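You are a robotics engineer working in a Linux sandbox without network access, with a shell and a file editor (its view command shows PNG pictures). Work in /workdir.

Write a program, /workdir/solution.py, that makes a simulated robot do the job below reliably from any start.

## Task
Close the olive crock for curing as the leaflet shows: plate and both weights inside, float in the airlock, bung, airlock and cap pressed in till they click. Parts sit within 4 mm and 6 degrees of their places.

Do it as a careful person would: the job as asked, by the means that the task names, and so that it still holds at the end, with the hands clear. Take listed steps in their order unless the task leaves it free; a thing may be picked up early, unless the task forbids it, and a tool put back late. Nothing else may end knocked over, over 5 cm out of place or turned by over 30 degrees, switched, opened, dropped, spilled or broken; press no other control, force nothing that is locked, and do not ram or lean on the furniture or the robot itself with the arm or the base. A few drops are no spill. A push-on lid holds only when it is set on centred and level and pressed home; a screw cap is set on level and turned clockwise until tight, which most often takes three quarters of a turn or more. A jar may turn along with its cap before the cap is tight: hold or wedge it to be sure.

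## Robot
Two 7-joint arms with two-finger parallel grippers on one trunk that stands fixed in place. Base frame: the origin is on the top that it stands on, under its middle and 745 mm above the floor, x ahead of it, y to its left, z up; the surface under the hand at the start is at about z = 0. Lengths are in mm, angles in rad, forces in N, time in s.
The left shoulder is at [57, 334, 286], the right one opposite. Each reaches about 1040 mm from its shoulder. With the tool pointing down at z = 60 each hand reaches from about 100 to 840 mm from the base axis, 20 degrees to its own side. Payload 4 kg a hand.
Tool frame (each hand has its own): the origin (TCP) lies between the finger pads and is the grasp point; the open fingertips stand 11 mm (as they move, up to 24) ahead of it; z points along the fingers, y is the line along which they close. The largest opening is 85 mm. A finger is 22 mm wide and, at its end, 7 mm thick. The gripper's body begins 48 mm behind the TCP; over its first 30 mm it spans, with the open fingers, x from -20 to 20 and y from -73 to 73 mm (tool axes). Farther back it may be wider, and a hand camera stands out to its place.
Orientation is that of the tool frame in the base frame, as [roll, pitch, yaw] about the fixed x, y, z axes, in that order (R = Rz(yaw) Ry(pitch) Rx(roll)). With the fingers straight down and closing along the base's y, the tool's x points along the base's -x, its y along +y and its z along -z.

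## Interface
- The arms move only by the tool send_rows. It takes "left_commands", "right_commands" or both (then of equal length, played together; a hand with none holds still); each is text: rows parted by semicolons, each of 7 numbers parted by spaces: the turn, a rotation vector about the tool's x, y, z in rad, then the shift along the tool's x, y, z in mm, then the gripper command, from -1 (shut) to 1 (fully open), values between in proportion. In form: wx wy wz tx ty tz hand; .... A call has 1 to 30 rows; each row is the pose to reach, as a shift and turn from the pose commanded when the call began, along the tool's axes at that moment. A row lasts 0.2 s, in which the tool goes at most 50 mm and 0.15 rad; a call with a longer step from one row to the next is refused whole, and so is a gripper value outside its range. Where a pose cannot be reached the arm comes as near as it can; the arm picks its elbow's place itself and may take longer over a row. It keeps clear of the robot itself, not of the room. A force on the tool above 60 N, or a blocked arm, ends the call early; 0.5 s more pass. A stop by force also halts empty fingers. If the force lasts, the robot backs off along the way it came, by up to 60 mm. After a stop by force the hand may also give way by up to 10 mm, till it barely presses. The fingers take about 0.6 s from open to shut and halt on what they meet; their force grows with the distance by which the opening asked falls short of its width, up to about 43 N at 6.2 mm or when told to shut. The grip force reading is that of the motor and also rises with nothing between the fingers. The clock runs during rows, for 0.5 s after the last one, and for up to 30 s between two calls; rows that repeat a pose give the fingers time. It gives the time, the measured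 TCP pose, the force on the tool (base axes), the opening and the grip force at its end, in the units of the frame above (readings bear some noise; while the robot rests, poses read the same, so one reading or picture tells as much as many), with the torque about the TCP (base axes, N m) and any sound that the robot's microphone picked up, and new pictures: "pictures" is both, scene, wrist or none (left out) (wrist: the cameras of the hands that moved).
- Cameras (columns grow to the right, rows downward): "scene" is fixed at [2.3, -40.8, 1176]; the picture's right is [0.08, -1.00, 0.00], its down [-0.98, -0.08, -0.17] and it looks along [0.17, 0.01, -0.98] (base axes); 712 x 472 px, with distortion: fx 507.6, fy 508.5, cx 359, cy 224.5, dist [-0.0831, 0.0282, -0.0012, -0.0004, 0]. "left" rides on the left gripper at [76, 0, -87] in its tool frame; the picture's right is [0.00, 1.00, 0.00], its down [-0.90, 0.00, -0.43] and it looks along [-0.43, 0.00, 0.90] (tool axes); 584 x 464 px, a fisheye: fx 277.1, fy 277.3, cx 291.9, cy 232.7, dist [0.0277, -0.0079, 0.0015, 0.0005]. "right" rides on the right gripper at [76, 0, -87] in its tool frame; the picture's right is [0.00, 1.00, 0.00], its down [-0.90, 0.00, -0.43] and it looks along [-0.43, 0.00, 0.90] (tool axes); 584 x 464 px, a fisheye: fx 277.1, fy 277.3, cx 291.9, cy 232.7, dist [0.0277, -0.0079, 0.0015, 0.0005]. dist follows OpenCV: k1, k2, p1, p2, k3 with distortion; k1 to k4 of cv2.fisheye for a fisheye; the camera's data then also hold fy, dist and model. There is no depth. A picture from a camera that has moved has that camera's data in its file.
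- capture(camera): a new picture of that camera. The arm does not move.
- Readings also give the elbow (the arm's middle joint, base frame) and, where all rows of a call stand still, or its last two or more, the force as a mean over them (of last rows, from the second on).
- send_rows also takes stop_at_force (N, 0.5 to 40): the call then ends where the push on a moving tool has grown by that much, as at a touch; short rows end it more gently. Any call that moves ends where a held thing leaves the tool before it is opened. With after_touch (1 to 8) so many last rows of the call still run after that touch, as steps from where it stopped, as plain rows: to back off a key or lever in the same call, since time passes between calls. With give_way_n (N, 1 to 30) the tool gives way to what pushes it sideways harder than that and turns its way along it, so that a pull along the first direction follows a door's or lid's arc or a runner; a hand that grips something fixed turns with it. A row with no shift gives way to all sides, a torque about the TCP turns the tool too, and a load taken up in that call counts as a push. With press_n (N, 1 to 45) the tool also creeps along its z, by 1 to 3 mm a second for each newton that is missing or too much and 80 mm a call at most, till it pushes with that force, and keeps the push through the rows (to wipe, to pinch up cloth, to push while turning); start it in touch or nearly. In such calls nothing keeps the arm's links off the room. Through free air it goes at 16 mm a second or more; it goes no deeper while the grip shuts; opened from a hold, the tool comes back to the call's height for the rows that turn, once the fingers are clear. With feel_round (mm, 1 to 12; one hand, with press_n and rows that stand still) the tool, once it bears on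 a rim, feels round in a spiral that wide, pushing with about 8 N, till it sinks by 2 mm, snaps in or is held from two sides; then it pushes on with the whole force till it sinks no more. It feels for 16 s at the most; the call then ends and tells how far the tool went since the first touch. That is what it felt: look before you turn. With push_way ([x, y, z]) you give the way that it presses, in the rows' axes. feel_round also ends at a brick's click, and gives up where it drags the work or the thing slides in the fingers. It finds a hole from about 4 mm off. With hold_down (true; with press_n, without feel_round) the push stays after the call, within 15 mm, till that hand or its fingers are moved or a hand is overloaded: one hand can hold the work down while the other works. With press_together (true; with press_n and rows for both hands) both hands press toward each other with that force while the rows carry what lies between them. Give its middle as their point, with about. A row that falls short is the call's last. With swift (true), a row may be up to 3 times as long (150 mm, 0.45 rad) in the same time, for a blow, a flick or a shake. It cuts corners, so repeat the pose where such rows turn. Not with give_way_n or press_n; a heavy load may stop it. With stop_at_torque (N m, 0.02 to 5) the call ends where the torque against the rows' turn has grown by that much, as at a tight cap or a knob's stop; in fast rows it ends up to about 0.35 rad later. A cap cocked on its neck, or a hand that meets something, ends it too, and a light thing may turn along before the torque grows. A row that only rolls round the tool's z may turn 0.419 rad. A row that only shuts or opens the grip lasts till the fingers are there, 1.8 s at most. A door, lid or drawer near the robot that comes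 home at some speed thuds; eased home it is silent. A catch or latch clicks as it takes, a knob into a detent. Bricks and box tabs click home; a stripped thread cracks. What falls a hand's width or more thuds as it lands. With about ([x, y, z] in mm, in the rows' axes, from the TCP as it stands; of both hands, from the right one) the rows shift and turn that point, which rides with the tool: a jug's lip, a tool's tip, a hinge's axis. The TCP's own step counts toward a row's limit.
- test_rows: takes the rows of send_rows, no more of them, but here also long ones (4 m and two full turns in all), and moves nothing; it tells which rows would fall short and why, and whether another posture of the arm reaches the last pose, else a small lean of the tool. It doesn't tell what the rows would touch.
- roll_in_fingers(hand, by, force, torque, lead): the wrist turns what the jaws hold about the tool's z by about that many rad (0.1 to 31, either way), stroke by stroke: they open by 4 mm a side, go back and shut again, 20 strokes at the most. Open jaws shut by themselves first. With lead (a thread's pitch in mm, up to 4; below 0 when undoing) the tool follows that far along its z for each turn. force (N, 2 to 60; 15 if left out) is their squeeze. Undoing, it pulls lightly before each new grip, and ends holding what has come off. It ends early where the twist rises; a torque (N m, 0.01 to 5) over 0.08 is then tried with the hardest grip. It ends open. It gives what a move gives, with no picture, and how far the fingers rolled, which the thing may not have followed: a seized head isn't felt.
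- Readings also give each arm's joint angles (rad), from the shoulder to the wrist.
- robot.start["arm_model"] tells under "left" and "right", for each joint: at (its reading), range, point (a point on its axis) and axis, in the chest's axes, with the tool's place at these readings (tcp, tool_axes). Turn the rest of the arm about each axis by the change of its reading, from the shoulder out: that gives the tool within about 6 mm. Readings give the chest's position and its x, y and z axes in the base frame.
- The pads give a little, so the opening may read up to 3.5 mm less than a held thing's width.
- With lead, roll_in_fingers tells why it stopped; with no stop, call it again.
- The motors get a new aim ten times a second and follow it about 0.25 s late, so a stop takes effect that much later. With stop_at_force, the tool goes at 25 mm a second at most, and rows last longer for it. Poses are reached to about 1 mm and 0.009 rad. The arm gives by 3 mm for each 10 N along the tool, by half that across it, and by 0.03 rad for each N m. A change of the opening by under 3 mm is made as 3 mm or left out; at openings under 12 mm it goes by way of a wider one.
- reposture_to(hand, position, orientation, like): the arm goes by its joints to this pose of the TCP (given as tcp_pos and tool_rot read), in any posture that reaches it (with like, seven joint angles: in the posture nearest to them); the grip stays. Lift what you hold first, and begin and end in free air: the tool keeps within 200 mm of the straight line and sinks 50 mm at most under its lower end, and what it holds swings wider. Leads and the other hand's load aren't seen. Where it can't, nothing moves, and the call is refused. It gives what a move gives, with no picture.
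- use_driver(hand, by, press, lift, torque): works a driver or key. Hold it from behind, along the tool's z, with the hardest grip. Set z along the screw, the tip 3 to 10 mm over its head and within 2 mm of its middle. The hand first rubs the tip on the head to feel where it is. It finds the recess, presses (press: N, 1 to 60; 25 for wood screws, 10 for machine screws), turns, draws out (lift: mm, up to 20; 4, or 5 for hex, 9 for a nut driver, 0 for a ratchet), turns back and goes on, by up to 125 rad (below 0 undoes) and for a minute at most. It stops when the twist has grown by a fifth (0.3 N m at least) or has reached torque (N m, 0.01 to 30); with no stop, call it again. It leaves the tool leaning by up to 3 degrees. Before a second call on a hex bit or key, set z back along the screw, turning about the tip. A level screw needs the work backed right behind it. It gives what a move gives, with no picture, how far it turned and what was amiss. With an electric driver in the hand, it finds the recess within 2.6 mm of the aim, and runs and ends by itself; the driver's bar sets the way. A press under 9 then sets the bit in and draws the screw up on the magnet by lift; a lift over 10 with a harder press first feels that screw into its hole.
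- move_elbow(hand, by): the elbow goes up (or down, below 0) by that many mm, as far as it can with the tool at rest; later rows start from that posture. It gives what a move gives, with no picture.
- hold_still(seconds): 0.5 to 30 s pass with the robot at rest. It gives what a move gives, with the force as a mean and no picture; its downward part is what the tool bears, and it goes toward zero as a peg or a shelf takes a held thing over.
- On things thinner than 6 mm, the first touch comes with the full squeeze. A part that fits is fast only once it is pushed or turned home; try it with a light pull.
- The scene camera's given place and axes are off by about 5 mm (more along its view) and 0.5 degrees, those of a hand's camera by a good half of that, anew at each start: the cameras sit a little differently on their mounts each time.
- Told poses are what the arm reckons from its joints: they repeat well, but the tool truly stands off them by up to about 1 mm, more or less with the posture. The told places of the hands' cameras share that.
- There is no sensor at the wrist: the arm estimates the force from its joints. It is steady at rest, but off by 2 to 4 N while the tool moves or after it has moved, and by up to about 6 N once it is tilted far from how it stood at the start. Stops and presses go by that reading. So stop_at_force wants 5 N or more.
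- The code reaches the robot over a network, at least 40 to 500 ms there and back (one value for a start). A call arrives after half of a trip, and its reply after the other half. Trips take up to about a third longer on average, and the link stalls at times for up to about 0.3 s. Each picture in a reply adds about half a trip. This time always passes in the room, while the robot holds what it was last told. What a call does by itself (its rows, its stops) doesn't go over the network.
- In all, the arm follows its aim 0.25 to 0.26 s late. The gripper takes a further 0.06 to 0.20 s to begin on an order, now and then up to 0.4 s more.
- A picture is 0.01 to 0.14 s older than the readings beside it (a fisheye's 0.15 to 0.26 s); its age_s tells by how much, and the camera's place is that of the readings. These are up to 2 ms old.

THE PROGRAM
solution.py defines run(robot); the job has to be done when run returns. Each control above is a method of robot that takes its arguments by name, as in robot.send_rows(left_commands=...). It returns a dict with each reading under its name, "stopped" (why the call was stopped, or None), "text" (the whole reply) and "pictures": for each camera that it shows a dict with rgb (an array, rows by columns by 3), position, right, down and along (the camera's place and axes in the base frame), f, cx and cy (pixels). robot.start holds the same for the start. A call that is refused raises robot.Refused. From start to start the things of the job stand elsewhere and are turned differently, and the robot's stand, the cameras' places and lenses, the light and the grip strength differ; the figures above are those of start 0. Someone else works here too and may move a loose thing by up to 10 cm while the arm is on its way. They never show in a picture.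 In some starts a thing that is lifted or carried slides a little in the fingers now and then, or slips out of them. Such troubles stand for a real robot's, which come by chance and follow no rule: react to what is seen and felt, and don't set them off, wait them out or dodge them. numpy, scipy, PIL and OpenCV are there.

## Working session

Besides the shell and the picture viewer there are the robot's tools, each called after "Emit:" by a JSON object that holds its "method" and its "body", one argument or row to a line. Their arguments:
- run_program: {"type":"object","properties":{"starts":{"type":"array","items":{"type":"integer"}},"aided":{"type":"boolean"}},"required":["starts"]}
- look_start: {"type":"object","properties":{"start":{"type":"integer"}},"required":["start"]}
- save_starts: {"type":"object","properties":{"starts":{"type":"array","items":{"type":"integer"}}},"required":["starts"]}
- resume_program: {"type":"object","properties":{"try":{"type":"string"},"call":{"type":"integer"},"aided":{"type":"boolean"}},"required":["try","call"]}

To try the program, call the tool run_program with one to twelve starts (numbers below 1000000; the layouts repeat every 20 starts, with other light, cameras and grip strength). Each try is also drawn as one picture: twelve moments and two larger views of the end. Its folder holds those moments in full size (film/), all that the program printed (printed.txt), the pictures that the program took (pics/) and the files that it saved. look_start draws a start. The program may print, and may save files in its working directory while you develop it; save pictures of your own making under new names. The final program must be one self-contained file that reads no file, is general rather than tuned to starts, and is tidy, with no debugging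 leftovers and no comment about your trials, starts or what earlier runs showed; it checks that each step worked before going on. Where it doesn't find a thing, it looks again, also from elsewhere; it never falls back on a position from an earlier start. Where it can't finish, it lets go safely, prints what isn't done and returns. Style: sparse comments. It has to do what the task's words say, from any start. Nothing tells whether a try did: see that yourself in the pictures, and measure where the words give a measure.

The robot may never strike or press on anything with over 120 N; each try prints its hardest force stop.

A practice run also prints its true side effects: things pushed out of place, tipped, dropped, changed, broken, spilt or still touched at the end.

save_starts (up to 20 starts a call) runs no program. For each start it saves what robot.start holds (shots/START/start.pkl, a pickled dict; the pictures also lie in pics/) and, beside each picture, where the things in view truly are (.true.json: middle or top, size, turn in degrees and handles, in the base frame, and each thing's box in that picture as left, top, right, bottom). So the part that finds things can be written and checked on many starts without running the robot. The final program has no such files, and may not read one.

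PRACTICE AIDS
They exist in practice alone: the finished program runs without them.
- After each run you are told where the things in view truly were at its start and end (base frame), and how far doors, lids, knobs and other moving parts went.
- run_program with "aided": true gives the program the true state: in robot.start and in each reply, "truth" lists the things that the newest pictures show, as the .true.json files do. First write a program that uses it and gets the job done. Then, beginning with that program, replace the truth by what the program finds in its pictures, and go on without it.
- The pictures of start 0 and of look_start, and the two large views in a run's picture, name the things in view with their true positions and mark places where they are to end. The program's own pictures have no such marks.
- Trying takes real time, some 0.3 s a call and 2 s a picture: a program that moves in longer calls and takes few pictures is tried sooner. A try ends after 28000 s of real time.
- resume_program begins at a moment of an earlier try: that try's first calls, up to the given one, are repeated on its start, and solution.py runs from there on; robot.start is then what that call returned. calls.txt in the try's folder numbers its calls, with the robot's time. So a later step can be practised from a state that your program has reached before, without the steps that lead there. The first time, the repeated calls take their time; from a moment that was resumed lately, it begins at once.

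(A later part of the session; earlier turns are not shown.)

```bash
cd /workdir; ls; wc -l src/*.py dev/*.py; cat build.sh; cat src/a_head.py src/b_parts.py
```

```text
__pycache__
build.sh
dev
final.py
pics
runs
shots
solution.py
src
start0
view
    77 src/a_head.py
    81 src/b_find.py
    84 src/b_parts.py
   138 src/b_view.py
   148 src/c_arm.py
   429 src/d_job.py
   239 src/job0.py
   318 src/job1.py
    22 src/parts0.py
    34 src/truth0.py
    45 src/x_lay.py
    70 src/z_dev.py
    79 dev/base.py
    90 dev/bundle.py
    38 dev/cam.py
    20 dev/d1.py
    36 dev/d2.py
    12 dev/data.py
    19 dev/e1.py
    31 dev/e2.py
    27 dev/e3.py
    60 dev/e4.py
    31 dev/e5.py
     9 dev/ed.py
    53 dev/fitdev.py
    25 dev/helpers.py
    40 dev/lib.py
    22 dev/montage.py
    33 dev/plantest.py
    11 dev/seq.py
  2321 total
#!/bin/sh
cd /workdir/src; cat a_head.py b_parts.py b_view.py b_find.py c_arm.py d_job.py > ../final.py
if [ "$1" = final ]; then cp ../final.py ../solution.py; else cat ../final.py z_dev.py $2 > ../solution.py; fi
python3 -m py_compile ../solution.py
"""Closes the olive crock in the leaflet's order: plate, two weights, lid, bung, airlock, float, cap."""
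from contextlib import suppress
from dataclasses import dataclass, replace
from itertools import cycle

import cv2
import numpy as np
from scipy.spatial.transform import Rotation

UP = np.array([0.0, 0.0, 1.0])
FLAT = np.array([1.0, 1.0, 0.0])
FINGERS_DOWN = np.diag([-1.0, 1.0, -1.0])


class Trouble(Exception):
    """A step went wrong in a way that another attempt may mend."""


def unit(v):
    return v / (np.linalg.norm(v, axis=-1, keepdims=True) + 1e-12)


def wrap(angle):
    return (angle + np.pi) % (2 * np.pi) - np.pi


def turn(vector):
    return cv2.Rodrigues(np.asarray(vector, float))[0]


def turn_between(a, b):
    """Rotation vector, in the axes of a, that takes a to b."""
    return Rotation.from_matrix(a.T @ b).as_rotvec()


def heading(angle):
    return np.array([np.cos(angle), np.sin(angle), 0.0])


def tool_axes(yaw, lean=0.0):
    """Fingers down, camera toward -heading(yaw); a lean about the closing line raises the camera."""
    return turn(yaw * UP) @ FINGERS_DOWN @ turn([0, lean, 0])


class Pose:
    def __init__(self, p, R=np.eye(3)):
        self.p, self.R = np.array(p, float), np.array(R, float)

    def __matmul__(self, other):
        return Pose(self.place(other.p), self.R @ other.R)

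    def __add__(self, shift):
        return Pose(self.p + shift, self.R)

    def place(self, points):
        return np.asarray(points) @ self.R.T + self.p

    def inverse(self):
        return Pose(-self.R.T @ self.p, self.R.T)

    def at_height(self, z):
        return Pose(self.p * FLAT + z * UP, self.R)

    def apart(self, other):
        return np.linalg.norm((self.p - other.p)[:2])

    @property
    def yaw(self):
        return np.arctan2(self.R[1, 1], self.R[0, 1]) - np.pi / 2

    @property
    def tilt(self):
        return np.arccos(np.clip(self.R[2, 2], -1, 1))


def upright(p, yaw=0.0):
    return Pose(p, turn(yaw * UP))


def disc(radius, z):
    angles = np.radians(np.arange(0, 360, 5))
    return np.c_[radius * np.cos(angles), radius * np.sin(angles), np.full(len(angles), z)]


def drum(radius, low, high):
    return np.vstack([disc(radius, low), disc(radius, high)])


def slab(length, width, *heights):
    return np.array([(x * length / 2, y * width / 2, z) for x in (-1, 1) for y in (-1, 1) for z in heights])


def half_moon(*heights, radius=61.4, chord=5.3, handle=30.8):
    angles = np.linspace(np.arcsin(chord / radius), np.pi - np.arcsin(chord / radius), 37)
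    return np.array([(radius * np.cos(a), radius * np.sin(a) - handle, z) for a in angles for z in heights])


@dataclass(frozen=True, eq=False)
class Part:
    """A part's frame has its origin at the foot, under the handle's middle; z is up, x runs along a handle."""
    name: str
    radius: float
    height: float
    pieces: tuple       # convex point sets, each with its shade against what surrounds it
    colour: tuple       # ranges of hue, saturation and value
    stands: float = 0   # usual height of the foot when loose
    seat: float = 0     # height of the foot when fitted
    width: float = 0    # between the fingers
    hold: float = 0     # height at which the fingers take it
    floor: float = 0    # height that the fingertips keep above
    period: float = 0   # turn after which it looks the same; 0 if round
    tips: float = 0     # opening at which the fingertips press it till it clicks
    squeeze: float = 0  # opening asked for while it is held
    play: float = 22    # how much wider than the part the fingers open round it
    count: int = 1
    tilts: tuple = (0,)  # at which it can come to rest, in degrees

    def tinted(self, hsv):
        low, high = np.array(self.colour, np.float32).T
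        hsv = np.where(hsv > [330, 2, 2], hsv - 360, hsv)
        return np.all((low <= hsv) & (hsv <= high), -1)

    def lowest(self, up):
        return min((points @ up).min() for points, _ in self.pieces)

    def middle(self, pose):
        return pose.place(self.height / 2 * UP)

    def swivels(self, pose):
        """Whether a turn about the vertical makes a difference."""
        return bool(self.period) or abs(pose.R[2, 2]) < 0.9


BRIGHT, DARK, ANY = 1, -1, 0
HUES = (-30, 330)
CROCK = Part('crock', 75, 115, ((drum(75, 108, 113), ANY),), (HUES, (0, 1), (0, 1)))
OPEN_CROCK = replace(CROCK, pieces=((disc(75, 112.5), ANY), (disc(67, 114), DARK)),
                     colour=((40, 110), (0.25, 1), (0.03, 0.7)))
PLATE = Part('plate', 63.5, 38, ((slab(57.2, 5.7, 37.6), BRIGHT), (drum(63.4, 0, 4.6), BRIGHT)),
             (HUES, (0, 0.32), (0.2, 1)), stands=5, seat=62, width=6, hold=28, floor=16, period=np.pi)
WEIGHT = Part('weight', 62, 34, ((half_moon(15.3), BRIGHT), (half_moon(0, 15.3), ANY)),
              ((20, 75), (0.08, 0.55), (0.18, 1)), stands=5, seat=66, width=12, hold=28, floor=19, period=2 * np.pi,
              play=14, count=2)
LID = Part('lid', 75, 33, ((disc(10.15, 32.4), DARK), (drum(21.9, 26, 32), ANY), (drum(74.9, 7, 13), ANY)),
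           ((0, 32), (0.12, 1), (0.15, 1)), stands=5, seat=108, width=44, hold=28, floor=20)
BUNG = Part('bung', 15, 27, ((disc(4.6, 26.8), DARK), (drum(14.9, 11, 26.8), DARK),
                             (np.vstack([disc(8.9, 0), disc(10.5, 11)]), ANY), (disc(4.6, 0), DARK)),
            (HUES, (0, 0.5), (0, 0.33)), stands=2, seat=130, width=30, hold=25, floor=13, tips=6, squeeze=26,
            tilts=(0, 61, 90, 180))
AIRLOCK = Part('airlock', 18, 62, ((disc(15.45, 62), DARK), (disc(18.15, 62), BRIGHT), (drum(18.15, 14.5, 62), BRIGHT),
                                   (drum(4.1, 0, 14.5), BRIGHT)),
               (HUES, (0, 0.42), (0.28, 1)), stands=7, seat=143, width=36, hold=50, floor=38, tips=24, tilts=(0, 90, 180))
FLOAT = Part('float', 11, 40, ((drum(10.5, 0, 38.7), ANY), (disc(8.5, 0), ANY)),
             ((34, 65), (0.48, 1), (0.35, 1)), stands=5, seat=160, width=22, hold=33, floor=24, tilts=(0, 90, 180))
CAP = Part('cap', 22, 15, ((drum(21.4, 0, 13.8), ANY), (disc(18.5, 0), ANY)),
           ((-20, 12), (0.5, 1), (0.2, 1)), stands=5, seat=197, width=44, hold=16, floor=3.5, tips=14, tilts=(0, 90, 180))


def fingertip(gap):
    """How far the fingertips stand ahead of the TCP at this opening."""
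    return 24 - 13 * (gap / 85) ** 2.6
```

```bash
cd /workdir; cat src/b_view.py src/b_find.py
```

```text
def sample(image, pixels):
    pixels = pixels.astype(np.float32)
    return cv2.remap(image, pixels[..., 0], pixels[..., 1], cv2.INTER_LINEAR, borderMode=cv2.BORDER_REPLICATE)


def rim(points, eye):
    """Those points of a convex piece that form its outline as seen from the eye, in order."""
    rays = points - eye
    along = unit(rays.mean(0))
    across = unit(np.cross(along, np.eye(3)[np.abs(along).argmin()]))
    flat = rays @ np.c_[across, np.cross(along, across)] / (rays @ along)[:, None]
    return points[cv2.convexHull(1000 * flat.astype(np.float32), returnPoints=False)[:, 0]]


def walk(corners, step):
    """Evenly spaced points round a closed line, with the way that it runs at each."""
    closed = np.vstack([corners, corners[:1]])
    run = np.r_[0, np.cumsum(np.linalg.norm(np.diff(closed, axis=0), axis=1))]
    at = np.arange(step / 2, run[-1], step)
    point = lambda s: np.stack([np.interp(s % run[-1], run, column) for column in closed.T], 1)
    return point(at), unit(point(at + 0.5) - point(at - 0.5))


def camera_of(picture):
    return Pose(picture['position'], np.c_[picture['right'], picture['down'], picture['along']])


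class View:
    """A hand camera's picture; hidden marks what the hand covers."""

    def __init__(self, picture, mount, tool, gap):
        self.lens, self.mount, self.tool = picture, mount, tool
        self.told = camera_of(picture)
        rgb = cv2.GaussianBlur(picture['rgb'].astype(np.float32) / 255, (0, 0), 0.7)
        self.lab, self.hsv = cv2.cvtColor(rgb, cv2.COLOR_RGB2Lab), cv2.cvtColor(rgb, cv2.COLOR_RGB2HSV)
        self.hidden = np.ones(rgb.shape[:2], np.uint8)
        cv2.circle(self.hidden, (int(picture['cx']), int(picture['cy'])), int(picture['f']), 0, -1)
        cv2.rectangle(self.hidden, (0, 0), rgb.shape[1::-1], 1, 7)
        tip = fingertip(gap)
        for side in (-1, 1):
            joints = [(11, gap / 2, gap / 2 + 8, tip), (11, gap / 2, gap / 2 + 14, tip - 22),
                      (14, gap / 2, gap / 2 + 22, tip - 42), (20, 0.4 * gap, gap / 2 + 30, tip - 52), (22, 0, 76, -64)]
            for pair in zip(joints, joints[1:]):
                self.cover(self.hidden, tool.place([(x, side * y, z) for wide, *span, z in pair
                                                    for x in (-wide, wide) for y in span]))
        self.cover(self.hidden, tool.place(slab(76, 150, -48, -70) * [0.6, 1, 1]))

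    @property
    def camera(self):
        return self.told @ self.mount

    def project(self, points):
        x, y, z = np.moveaxis(self.camera.inverse().place(points), -1, 0)
        aside = np.hypot(x, y) + 1e-9
        angle = np.minimum(np.arctan2(aside, z), 1.6)
        scale = angle * np.polyval([*self.lens['dist'][::-1], 1], angle ** 2) / aside
        return np.stack([x * scale * self.lens['f'] + self.lens['cx'], y * scale * self.lens['fy'] + self.lens['cy']], -1)

    def cover(self, mask, points):
        line = np.round(self.project(walk(rim(points, self.camera.p), 4)[0])).astype(np.int32)
        cv2.fillPoly(mask, [line], 1)
        cv2.polylines(mask, [line], True, 1, 4)

    def hide(self, part, pose):
        for points, _ in part.pieces:
            self.cover(self.hidden, pose.place(points))

    def outline(self, part, pose, masked=True):
        """The part's visible edge points, the ways that its edges run there, and their shades."""
        eye = pose.inverse().place(self.camera.p)
        hidden, found = self.hidden * masked, []
        for piece, shade in sorted(part.pieces, key=lambda piece: abs(piece[0][:, 2].mean() - eye[2])):
            points, ways = walk(rim(piece, eye), max(np.linalg.norm(eye) / 130, part.radius / 30))
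            free = sample(hidden, self.project(pose.place(points))[None])[0] == 0
            found.append(np.c_[points, ways, np.full(len(points), shade)][free])
            if np.ptp(piece[:, 2]):
                self.cover(hidden, pose.place(piece))
        found = np.vstack(found)
        return found[:, :3], found[:, 3:6], found[:, 6]

    def edges(self, part, pose, reach):
        """For each edge point of the part: the nearby edge in the picture, and how sharp it is."""
        points, ways, shades = self.outline(part, pose)
        pixels, steps = self.project(pose.place(points)), np.arange(-reach - 1, reach + 1.1, 0.5)
        normals = unit(self.project(pose.place(points + 0.5 * ways)) - pixels)[:, ::-1] * [1, -1]
        if not len(points):
            return points, normals, pixels, shades
        strip = pixels[:, None] + steps[:, None] * normals[:, None]
        colours = sum(sample(self.lab, strip + side * normals[:, None, ::-1] * [1, -1]) for side in (-1.2, 0, 1.2)) / 3
        change, steps = colours[:, :-2] - colours[:, 2:], steps[1:-1]
        sharp = np.linalg.norm(change, axis=2) * (change[..., 0] * shades[:, None] >= 0)
        peaks = sharp[:, 1:-1] * (sharp[:, 1:-1] >= np.maximum(sharp[:, :-2], sharp[:, 2:]))
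        best = 1 + np.argmax(peaks * np.exp(-(steps[1:-1] / reach) ** 2), axis=1)
        before, at, after = (sharp[np.arange(len(best)), best + k] for k in (-1, 0, 1))
        offset = steps[best] + np.clip(0.25 * (after - before) / np.maximum(2 * at - before - after, 1e-6), -0.25, 0.25)
        return points, normals, pixels + offset[:, None] * normals, at * (at >= np.maximum(before, after))

    def matches(self, part, pose):
        """Which points of the part's visible outline lie on an edge of the picture."""
        points, _, targets, sharp = self.edges(part, pose, 4)
        return (np.linalg.norm(self.project(pose.place(points)) - targets, axis=1) < 1) & (sharp > 1)

    def agreement(self, part, pose):
        matches = self.matches(part, pose)
        return matches.sum() / (len(matches) + 5)


def fit(part, views, guess, spread, axes=np.eye(3), mount_spread=(0,) * 6, reaches=(5, 3, 2, 2), seeds=None):
    """Moves the part's model, and the camera's mount if it is free, till the outlines lie on the pictures' edges."""
    spread = np.r_[spread, mount_spread].astype(float)
    basis = np.diag(spread)[spread > 0]
    x = np.zeros(len(basis))

    def moved(x):
        step = x @ basis
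        for view in views if any(mount_spread) else ():
            view.mount = Pose(step[6:9], turn(step[9:]))
        return Pose(guess.p + axes @ step[:3], turn(axes @ step[3:6]) @ guess.R)

    def misses(x):
        pose = moved(x)
        return np.concatenate([np.sum((view.project(pose.place(points)) - targets) * normals, 1)
                               for view, (points, normals, targets, _) in zip(views, edges)])

    for reach in reaches:
        edges = [view.edges(part, pose, reach) for view, pose in zip(views, seeds or [moved(x)] * len(views))]
        seeds = None
        trust = np.concatenate([sharp ** 2 / (sharp ** 2 + 4) * 150 / (len(sharp) + 20) for *_, sharp in edges])
        miss = misses(x)
        slope = np.stack([(misses(x + 0.01 * axis) - miss) / 0.01 for axis in np.eye(len(x))], 1)
        step = np.zeros(len(x))
        for width in (10 * reach, reach, reach / 2, reach / 4, reach / 4):
            weight = trust / (1 + ((miss + slope @ step) / width) ** 2) ** 2
            step = -np.linalg.solve(slope.T * weight @ slope + np.eye(len(x)), slope.T * weight @ miss + x)
        x += step
    return moved(x)


CREDIBLE = 0.42


def vote(view, part, poses, centre, reach):
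    """Slides each pose's outline over the level square round the centre; gives the best places with their scores."""
    eye = view.camera.p
    outlines = [view.outline(part, pose, False)[:2] for pose in poses]
    level = np.median(poses[0].place(outlines[0][0])[:, 2])
    flat = lambda points: (eye + (points - eye) * ((level - eye[2]) / (points[:, 2] - eye[2]))[:, None])[:, :2]
    cell = max(np.linalg.norm(eye - poses[0].p) / 330, (reach + part.radius) / 260)
    middle = part.middle(poses[0])[:2]
    size = int(max(np.abs(flat(pose.place(o[0])) - middle).max() for o, pose in zip(outlines, poses)) / cell) + 3
    steps = cell * np.arange(-int(reach / cell) - size, int(reach / cell) + size + 1)
    ground = np.stack([*np.meshgrid(centre[0] + steps, centre[1] + steps), np.full((len(steps),) * 2, level)], -1)
    pixels = view.project(ground)
    seen = sample(view.hidden, pixels) == 0
    dx, dy = (cv2.Sobel(sample(view.lab, pixels), cv2.CV_32F, k, 1 - k, scale=1 / 8) for k in (1, 0))
    grain = ((dx + 1j * dy) ** 2).sum(2) / ((dx ** 2 + dy ** 2).sum(2) + 3) * seen
    tinted = (part.tinted(sample(view.hsv, pixels)) & seen).astype(np.float32)
    slide = lambda image, kernel: cv2.filter2D(np.float32(image), -1, np.float32(kernel))[size:-size, size:-size]
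    scores = []
    for (points, ways), pose in zip(outlines, poses):
        spots = flat(pose.place(points))
        ways = unit(flat(pose.place(points + ways)) - spots)
        spots = np.round((spots - middle) / cell).astype(np.int32) + size
        edge, face = np.zeros((2 * size + 1,) * 2, complex), np.zeros((2 * size + 1,) * 2, np.uint8)
        np.add.at(edge, (spots[:, 1], spots[:, 0]), -(ways @ [1, 1j]) ** 2 / len(spots))
        cv2.fillConvexPoly(face, cv2.convexHull(spots), 1)
        shown = np.maximum(slide(seen, face / face.sum()), 0.4)
        scores.append((slide(grain.real, edge.real) + slide(grain.imag, edge.imag)) / shown
                      * np.clip(slide(tinted, face / face.sum()) / shown / 0.4, 0, 1))
    best, which = np.max(scores, 0), np.argmax(scores, 0)
    peaks = np.argwhere((best == cv2.dilate(best, np.ones((size | 1,) * 2))) & (best > 0.12))
    found = [(best[i, j], poses[which[i, j]] + [*(ground[i + size, j + size, :2] - middle), 0]) for i, j in peaks]
    return sorted(found, key=lambda item: -item[0])


def find(view, part, poses, centre, reach, rise=3):
    """The part's poses near the centre that the picture bears out, with their qualities, the best first."""
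    found = []
    for score, rough in vote(view, part, poses, centre, reach)[:4 if reach > 30 else 2]:
        if reach > 30 and score > 0.25:
            there = [pose + (part.middle(rough) - part.middle(pose)) for pose in poses]
            score, rough = (vote(view, part, there, part.middle(rough), 8) + [(score, rough)])[0]
        pose = fit(part, [view], rough, (3, 3, rise, 0, 0, 0.1 * part.swivels(rough)))
        found.append(((view.agreement(part, pose) + score) / 2, pose))
    return sorted((item for item in found if item[0] > CREDIBLE), key=lambda item: -item[0])


def rest_pose(part, at, tilt, yaw):
    """The part at rest with its middle over that point, tipped toward heading(yaw)."""
    R = turn([0, np.radians(tilt), 0])
    level = (3 if tilt else part.stands) - part.lowest(R[2])
    return upright(at * FLAT, yaw) @ Pose([-R[0, 2] * part.height / 2, 0, level], R)


def rest_poses(part, at, tilt):
    yaws = np.arange(0, 2 * np.pi, 0.2) if tilt % 180 else np.arange(0, part.period or 0.1, 0.13)
    return [rest_pose(part, at, tilt, yaw) for yaw in yaws]


def swivelled(part, pose, yaw):
    return upright(part.middle(pose), yaw) @ (pose + -part.middle(pose))


def relocate(view, part, pose, reach, rise=2.5, swivel=0.1):
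    """The part's pose near where it is expected, or None."""
    swivel *= part.swivels(pose)
    found = find(view, part, [swivelled(part, pose, yaw) for yaw in {-swivel, 0, swivel}], part.middle(pose), reach, rise)
    return found[0][1] if found else None


def identify(views, part, at):
    """The resting pose near that point which explains the pictures best, or None."""
    poses = [pose for view in views for tilt in part.tilts
             for _, pose in find(view, part, rest_poses(part, at, tilt), at, 20)[:1]]
    poses += [swivelled(part, pose, np.pi) for pose in poses if part.swivels(pose)]
    poses = [fit(part, views, pose, (3, 3, 2, 0, 0, 0.1 * part.swivels(pose))) for pose in poses]
    return max(poses, key=lambda pose: sum(np.sum(view.matches(part, pose) - 0.5) for view in views), default=None)
```

```bash
cd /workdir; cat src/c_arm.py; cat dev/plantest.py dev/lib.py dev/ed.py
```

```text
class Arm:
    def __init__(self, robot, side):
        self.robot, self.side = robot, side
        self.reading = robot.start
        self.model = robot.start['arm_model'][side]
        self.chest = np.array(robot.start['chest position'], float)
        self.shoulder = np.array(self.model['point'][0]) * FLAT + self.chest
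        self.lens = self.pose.inverse() @ camera_of(robot.start['pictures'][side])
        self.mount = Pose([0, 0, 0])
        self.opening = 85.0
        self.load = self.taken = self.held = None
        self.clicked = False

    def read(self, key):
        return np.array(self.reading[f'{self.side}_{key}'], float)

    @property
    def pose(self):
        return Pose(self.read('tcp_pos'), Rotation.from_euler('xyz', self.read('tool_rot')).as_matrix())

    @property
    def gap(self):
        return float(self.read('finger_gap'))

    def holds(self, part):
        return max(part.width - 5, part.squeeze + 1.2) < self.gap < part.width + 3

    def look(self):
        picture = self.robot.capture(camera=self.side)['pictures'][self.side]
        return View(picture, self.mount, camera_of(picture) @ self.lens.inverse(), self.gap)

    def bearing(self, point):
        return np.arctan2(point[1] - self.shoulder[1], point[0] - self.shoulder[0])

    def twist(self, pose):
        """The tool's yaw about the arm's plane; the last joint ends at 0 and at 2 pi."""
        return (pose.yaw - self.bearing(pose.p - 309 * pose.R[:, 2])) % (2 * np.pi)

    def forward(self, joints):
        frame, axes, points = Pose(self.chest), [], []
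        for axis, point, angle in zip(self.model['axis'], self.model['point'], joints - self.model['at']):
            axes.append(frame.R @ axis)
            points.append(frame.place(point))
            R = turn(np.array(axis) * angle)
            frame = frame @ Pose(point - R @ point, R)
        return frame @ Pose(self.model['tcp'], np.array(self.model['tool_axes']).T), np.array(axes), np.array(points)

    def posture(self, pose):
        """Joint angles that reach the pose with the elbow up and room in every joint, or None."""
        wrist = pose.p - 309 * pose.R[:, 2]
        if not 250 < np.linalg.norm(wrist - self.shoulder) < 722:
            return None
        sign = -self.model['axis'][0][2]
        joints = np.array([-sign * self.bearing(wrist), 0.4, 0, 1.7, 0, 1.0, sign * (np.pi - self.twist(pose))])
        free = [0, 1, 3, 4, 5, 6]
        for _ in range(30):
            tool, axes, points = self.forward(joints)
            error = np.r_[pose.p - tool.p, 200 * tool.R @ turn_between(tool.R, pose.R)]
            if np.linalg.norm(error) < 0.5:
                room = np.minimum(*((np.array(self.model['range']) - joints[:, None]) * [-1, 1]).T)
                return joints if np.all(room > [0.2, 0.2, 0.2, 0.03, 0.3, 0.1, 0.25]) else None
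            jacobian = np.c_[np.cross(axes, tool.p - points), 200 * axes][free].T
            step = np.linalg.solve(jacobian.T @ jacobian + 20 * np.eye(6), jacobian.T @ error)
            joints[free] += step * min(1, 0.4 / np.abs(step).max())
        return None

    def reaches(self, *poses):
        return all(self.posture(pose) is not None for pose in poses)

    def rows(self, poses):
        base = self.pose.inverse()
        steps = [base @ pose for pose in poses]
        grip = np.clip(self.opening / 42.5 - 1, -1, 1)
        rows = [np.r_[turn_between(np.eye(3), step.R), step.p, grip] for step in steps]
        return {f'{self.side}_commands': '; '.join(' '.join(f'{v:.4f}' for v in row) for row in rows)}

    def send(self, poses, **options):
        self.reading = self.robot.send_rows(**self.rows(poses), pictures='none', **options)
        self.clicked |= 'snap' in self.reading['text']
        return self.reading['stopped']

    def follow(self, poses):
        """Goes through the poses, which are expected to lie in free air."""
        for first in range(0, len(poses), 20):
            stopped = self.send(poses[first:first + 20])
            if stopped:
                raise Trouble(f'the {self.side} arm was stopped: {stopped}')

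    def line(self, goal, step):
        start = self.pose
        spin = turn_between(start.R, goal.R)
        count = int(max(np.linalg.norm(goal.p - start.p) / step, np.linalg.norm(spin) / 0.12)) + 1
        return [Pose(start.p + (goal.p - start.p) * s, start.R @ turn(spin * s))
                for s in np.linspace(0, 1, count + 1)[1:]]

    def glide(self, goal, step=30):
        self.follow(self.line(goal, step))

    def settle(self, goal, within=0.35):
        for _ in range(4):
            self.follow(self.line(goal, 20) + [goal])
            if np.linalg.norm(self.pose.p - goal.p) < within:
                break

    def swing(self, goal):
        """A straight move whose turn keeps off the end of the last joint."""
        start = self.pose
        yaw = self.twist(goal) - self.twist(start) + wrap(
            self.bearing(goal.p - 309 * goal.R[:, 2]) - self.bearing(start.p - 309 * start.R[:, 2]))
        rest = turn_between(turn(yaw * UP) @ start.R, goal.R)
        count = int(max(np.linalg.norm(goal.p - start.p) / 32, (abs(yaw) + np.linalg.norm(rest)) / 0.11)) + 1
        self.follow([Pose(start.p + (goal.p - start.p) * s, turn(yaw * s * UP) @ start.R @ turn(rest * s))
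                     for s in np.linspace(0, 1, count + 1)[1:]])

    def rise(self, z):
        if self.pose.p[2] < z - 1:
            self.glide(self.pose.at_height(z))

    def travel(self, goal, height):
        """Takes the empty hand to the goal by way of that height, ending with the elbow up."""
        self.rise(height)
        over = goal.at_height(max(height, goal.p[2]))
        joints = self.posture(over)
        try:
            if joints is None:
                self.swing(over)
            else:
                self.reading = self.robot.reposture_to(
                    hand=self.side, position=over.p.tolist(), like=joints.tolist(),
                    orientation=Rotation.from_matrix(over.R).as_euler('xyz').tolist())
        except self.robot.Refused:
            self.swing(over)
        self.settle(goal, 3)
        if np.linalg.norm(self.pose.p - goal.p) > 5:
            raise Trouble(f'the {self.side} arm fell short')

    def lower(self, depth, force):
        """Goes straight down until something pushes back; tells whether it did."""
        return bool(self.send(self.line(self.pose + -depth * UP, 4.5), stop_at_force=force))

    def push(self, force, **options):
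        self.send([self.pose] * 8, press_n=force, push_way=(self.pose.R.T @ -UP).tolist(), **options)

    def set_fingers(self, opening):
        self.opening = opening
        self.send([self.pose] * 2)
import sys,pickle,time; sys.path.insert(0,'/workdir')
exec(open('/workdir/final.py').read())
class Rb:
    class Refused(Exception): pass
    def __init__(s,n):
        d=pickle.load(open(f'/workdir/shots/{n}/start.pkl','rb')); s.start=d[0] if isinstance(d,(list,tuple)) else d
rng=np.random.default_rng(int(sys.argv[1])); out={}
for it in range(int(sys.argv[2])):
    job=Job(Rb(1)); arm=job.arms[1]
    ly,cy=[(-153,149),(-353,-27),(-303,-73),(-153,73),(-353,-147)][it%5]
    job.spare=np.array([345,ly,5.]); c=np.array([rng.uniform(341,411),cy,0])
    job.fitted=[Thing(CROCK,Pose(c)),Thing(LID,Pose(c+108*UP))]
    parts=[BUNG,AIRLOCK,FLOAT,CAP]; k=rng.choice([0,0,0,1,2,3]); part=parts[k]
    home={AIRLOCK:[440,ly-155,7],FLOAT:[343,ly-150,5],CAP:[455,ly-67,5],BUNG:[[104,-129,0],[115,-251,0],[199,-483,0],[122,-193,0],[146,-301,0],[95,-83,0]][rng.integers(6)]}
    job.fitted+=[Thing(p,Pose(c+p.seat*UP)) for p in parts[:k]]
    job.loose=[Thing(p,Pose(home[p])) for p in parts[k+1:]]
    while 1:
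        at=np.array(home[part])+heading(rng.uniform(0,7))*rng.uniform(30,100)
        if np.linalg.norm((at-arm.shoulder)[:2])>90 and np.linalg.norm(at[:2]-[20,0])>80 and at[0]<495 and all(np.linalg.norm((at-t.pose.p)[:2])>t.part.radius+30 for t in job.loose+job.fitted): break
    tilt=rng.choice(part.tilts); yaw=rng.uniform(0,6.28)
    th=Thing(part,rest_pose(part,at,tilt,yaw)); job.loose.append(th); s=f'{part.name} {at[:2].round()} t{tilt} y{np.degrees(yaw):.0f}:'; res='fail'; t0=time.time()
    for n in range(3):
        try: g=job.plan(arm,th,job.seats(arm,part,job.fitted[-1]))
        except Trouble as e: s+=' UNREACHABLE'; break
        tool=th.pose@g; room=job.clearance(tool,part.width+22,th)
        s+=f' [tilt {np.degrees(np.pi-tool.tilt):.0f} lean {np.degrees(np.arctan2(g.R[2,0],-g.R[2,2])):.0f} room {room:.0f}]'
        if room<0: res='tight'; break
        if not th.rest: res=f'ok{n}'; break
        job.loose.remove(th); th=Thing(part,th.rest); job.loose.append(th)
    out.setdefault((part.name,int(tilt)),[]).append(res)
    if not res.startswith('ok') or len(sys.argv)>3: print(s,f'{time.time()-t0:.1f}s')
from collections import Counter
for k in sorted(out): print(k,dict(Counter(out[k])))
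import sys,json,glob,os
sys.path.insert(0,'/workdir/dev')
import data, cam
from cam import save
for f in ('a_head','b_parts','b_view','b_find'):
    if os.path.exists(f'/workdir/src/{f}.py'): exec(compile(open(f'/workdir/src/{f}.py').read(),f,'exec'))
NAME={'crock': 'olive crock', 'plate': 'pressing plate', 'weight': 'half-moon weight', 'lid': 'crock lid', 'bung': 'rubber bung', 'airlock': 'airlock body', 'float': 'airlock float', 'cap': 'airlock cap'}
PARTS={p.name:p for p in (CROCK,PLATE,WEIGHT,LID,BUNG,AIRLOCK,FLOAT,CAP)}
RUNS=sorted(glob.glob('/workdir/runs/009_*')+glob.glob('/workdir/runs/010_*'))
NONE=Pose([0,0,0])
def tool(r): return Pose(r['p'],r['R'])
def view(r,mount=None): return View(data.pic(r),mount or (Pose(*r['mount']) if 'mount' in r else NONE),tool(r),r['gap'])
def truths(r,part):
    out=[]
    for t in r['truth'] or []:
        if t['name']==NAME[part.name]:
            pose=upright(np.array(t['centre'])*FLAT+(sum(t['foot_top_z'])/2-part.height/2)*UP,np.radians(t['yaw']))
            if part.name=="weight": pose=pose+-2.4*pose.R[:,1]
            pose.raw=t; out.append(pose)
    return out
def show(v,items,centre=None,size=200,out=400,mask=True,gamma=.8,label=''):
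    c=v.project(items[0][1].place([0,0,items[0][0].height/2])) if centre is None else np.array(centre)
    s=out/size
    M=np.array([[s,0,(out-1)/2-s*c[0]],[0,s,(out-1)/2-s*c[1]]])
    rgb=(255*(v.lens['rgb']/255)**gamma).astype(np.uint8)
    if mask:
        e=cv2.morphologyEx(v.hidden,cv2.MORPH_GRADIENT,np.ones((2,2),np.uint8))>0; rgb[e]=rgb[e]*.5+np.array([0,0,127])
    im=cv2.warpAffine(rgb,M,(out,out),flags=cv2.INTER_CUBIC)
    for part,pose in items:
        pts,n,t,sh=v.edges(part,pose,3)
        px=v.project(pose.place(pts))
        for q,u,h in zip(px,t,sh):
            a=np.round(M@[*q,1]).astype(int); good=np.linalg.norm(q-u)<1 and h>1
            cv2.circle(im,(int(a[0]),int(a[1])),1,(0,255,0) if good else (255,0,255),-1)
    cv2.putText(im,label,(3,12),0,.42,(0,255,255),1)
    return im
def grid(name,ims,cols):
    ims=list(ims)
    while len(ims)%cols: ims.append(ims[0]*0)
    save(name,np.vstack([np.hstack(ims[i:i+cols]) for i in range(0,len(ims),cols)]))
def sub(f,*pairs):
    f='/workdir/src/'+f; s=open(f).read()
    for a,b in zip(pairs[::2],pairs[1::2]):
        assert s.count(a)==1,(f,a,s.count(a))
        s=s.replace(a,b)
    open(f,'w').write(s)
def between(f,a,b,new):
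    f='/workdir/src/'+f; s=open(f).read(); i=s.index(a); j=s.index(b,i) if b else len(s)
    open(f,'w').write(s[:i]+new+s[j:])
```

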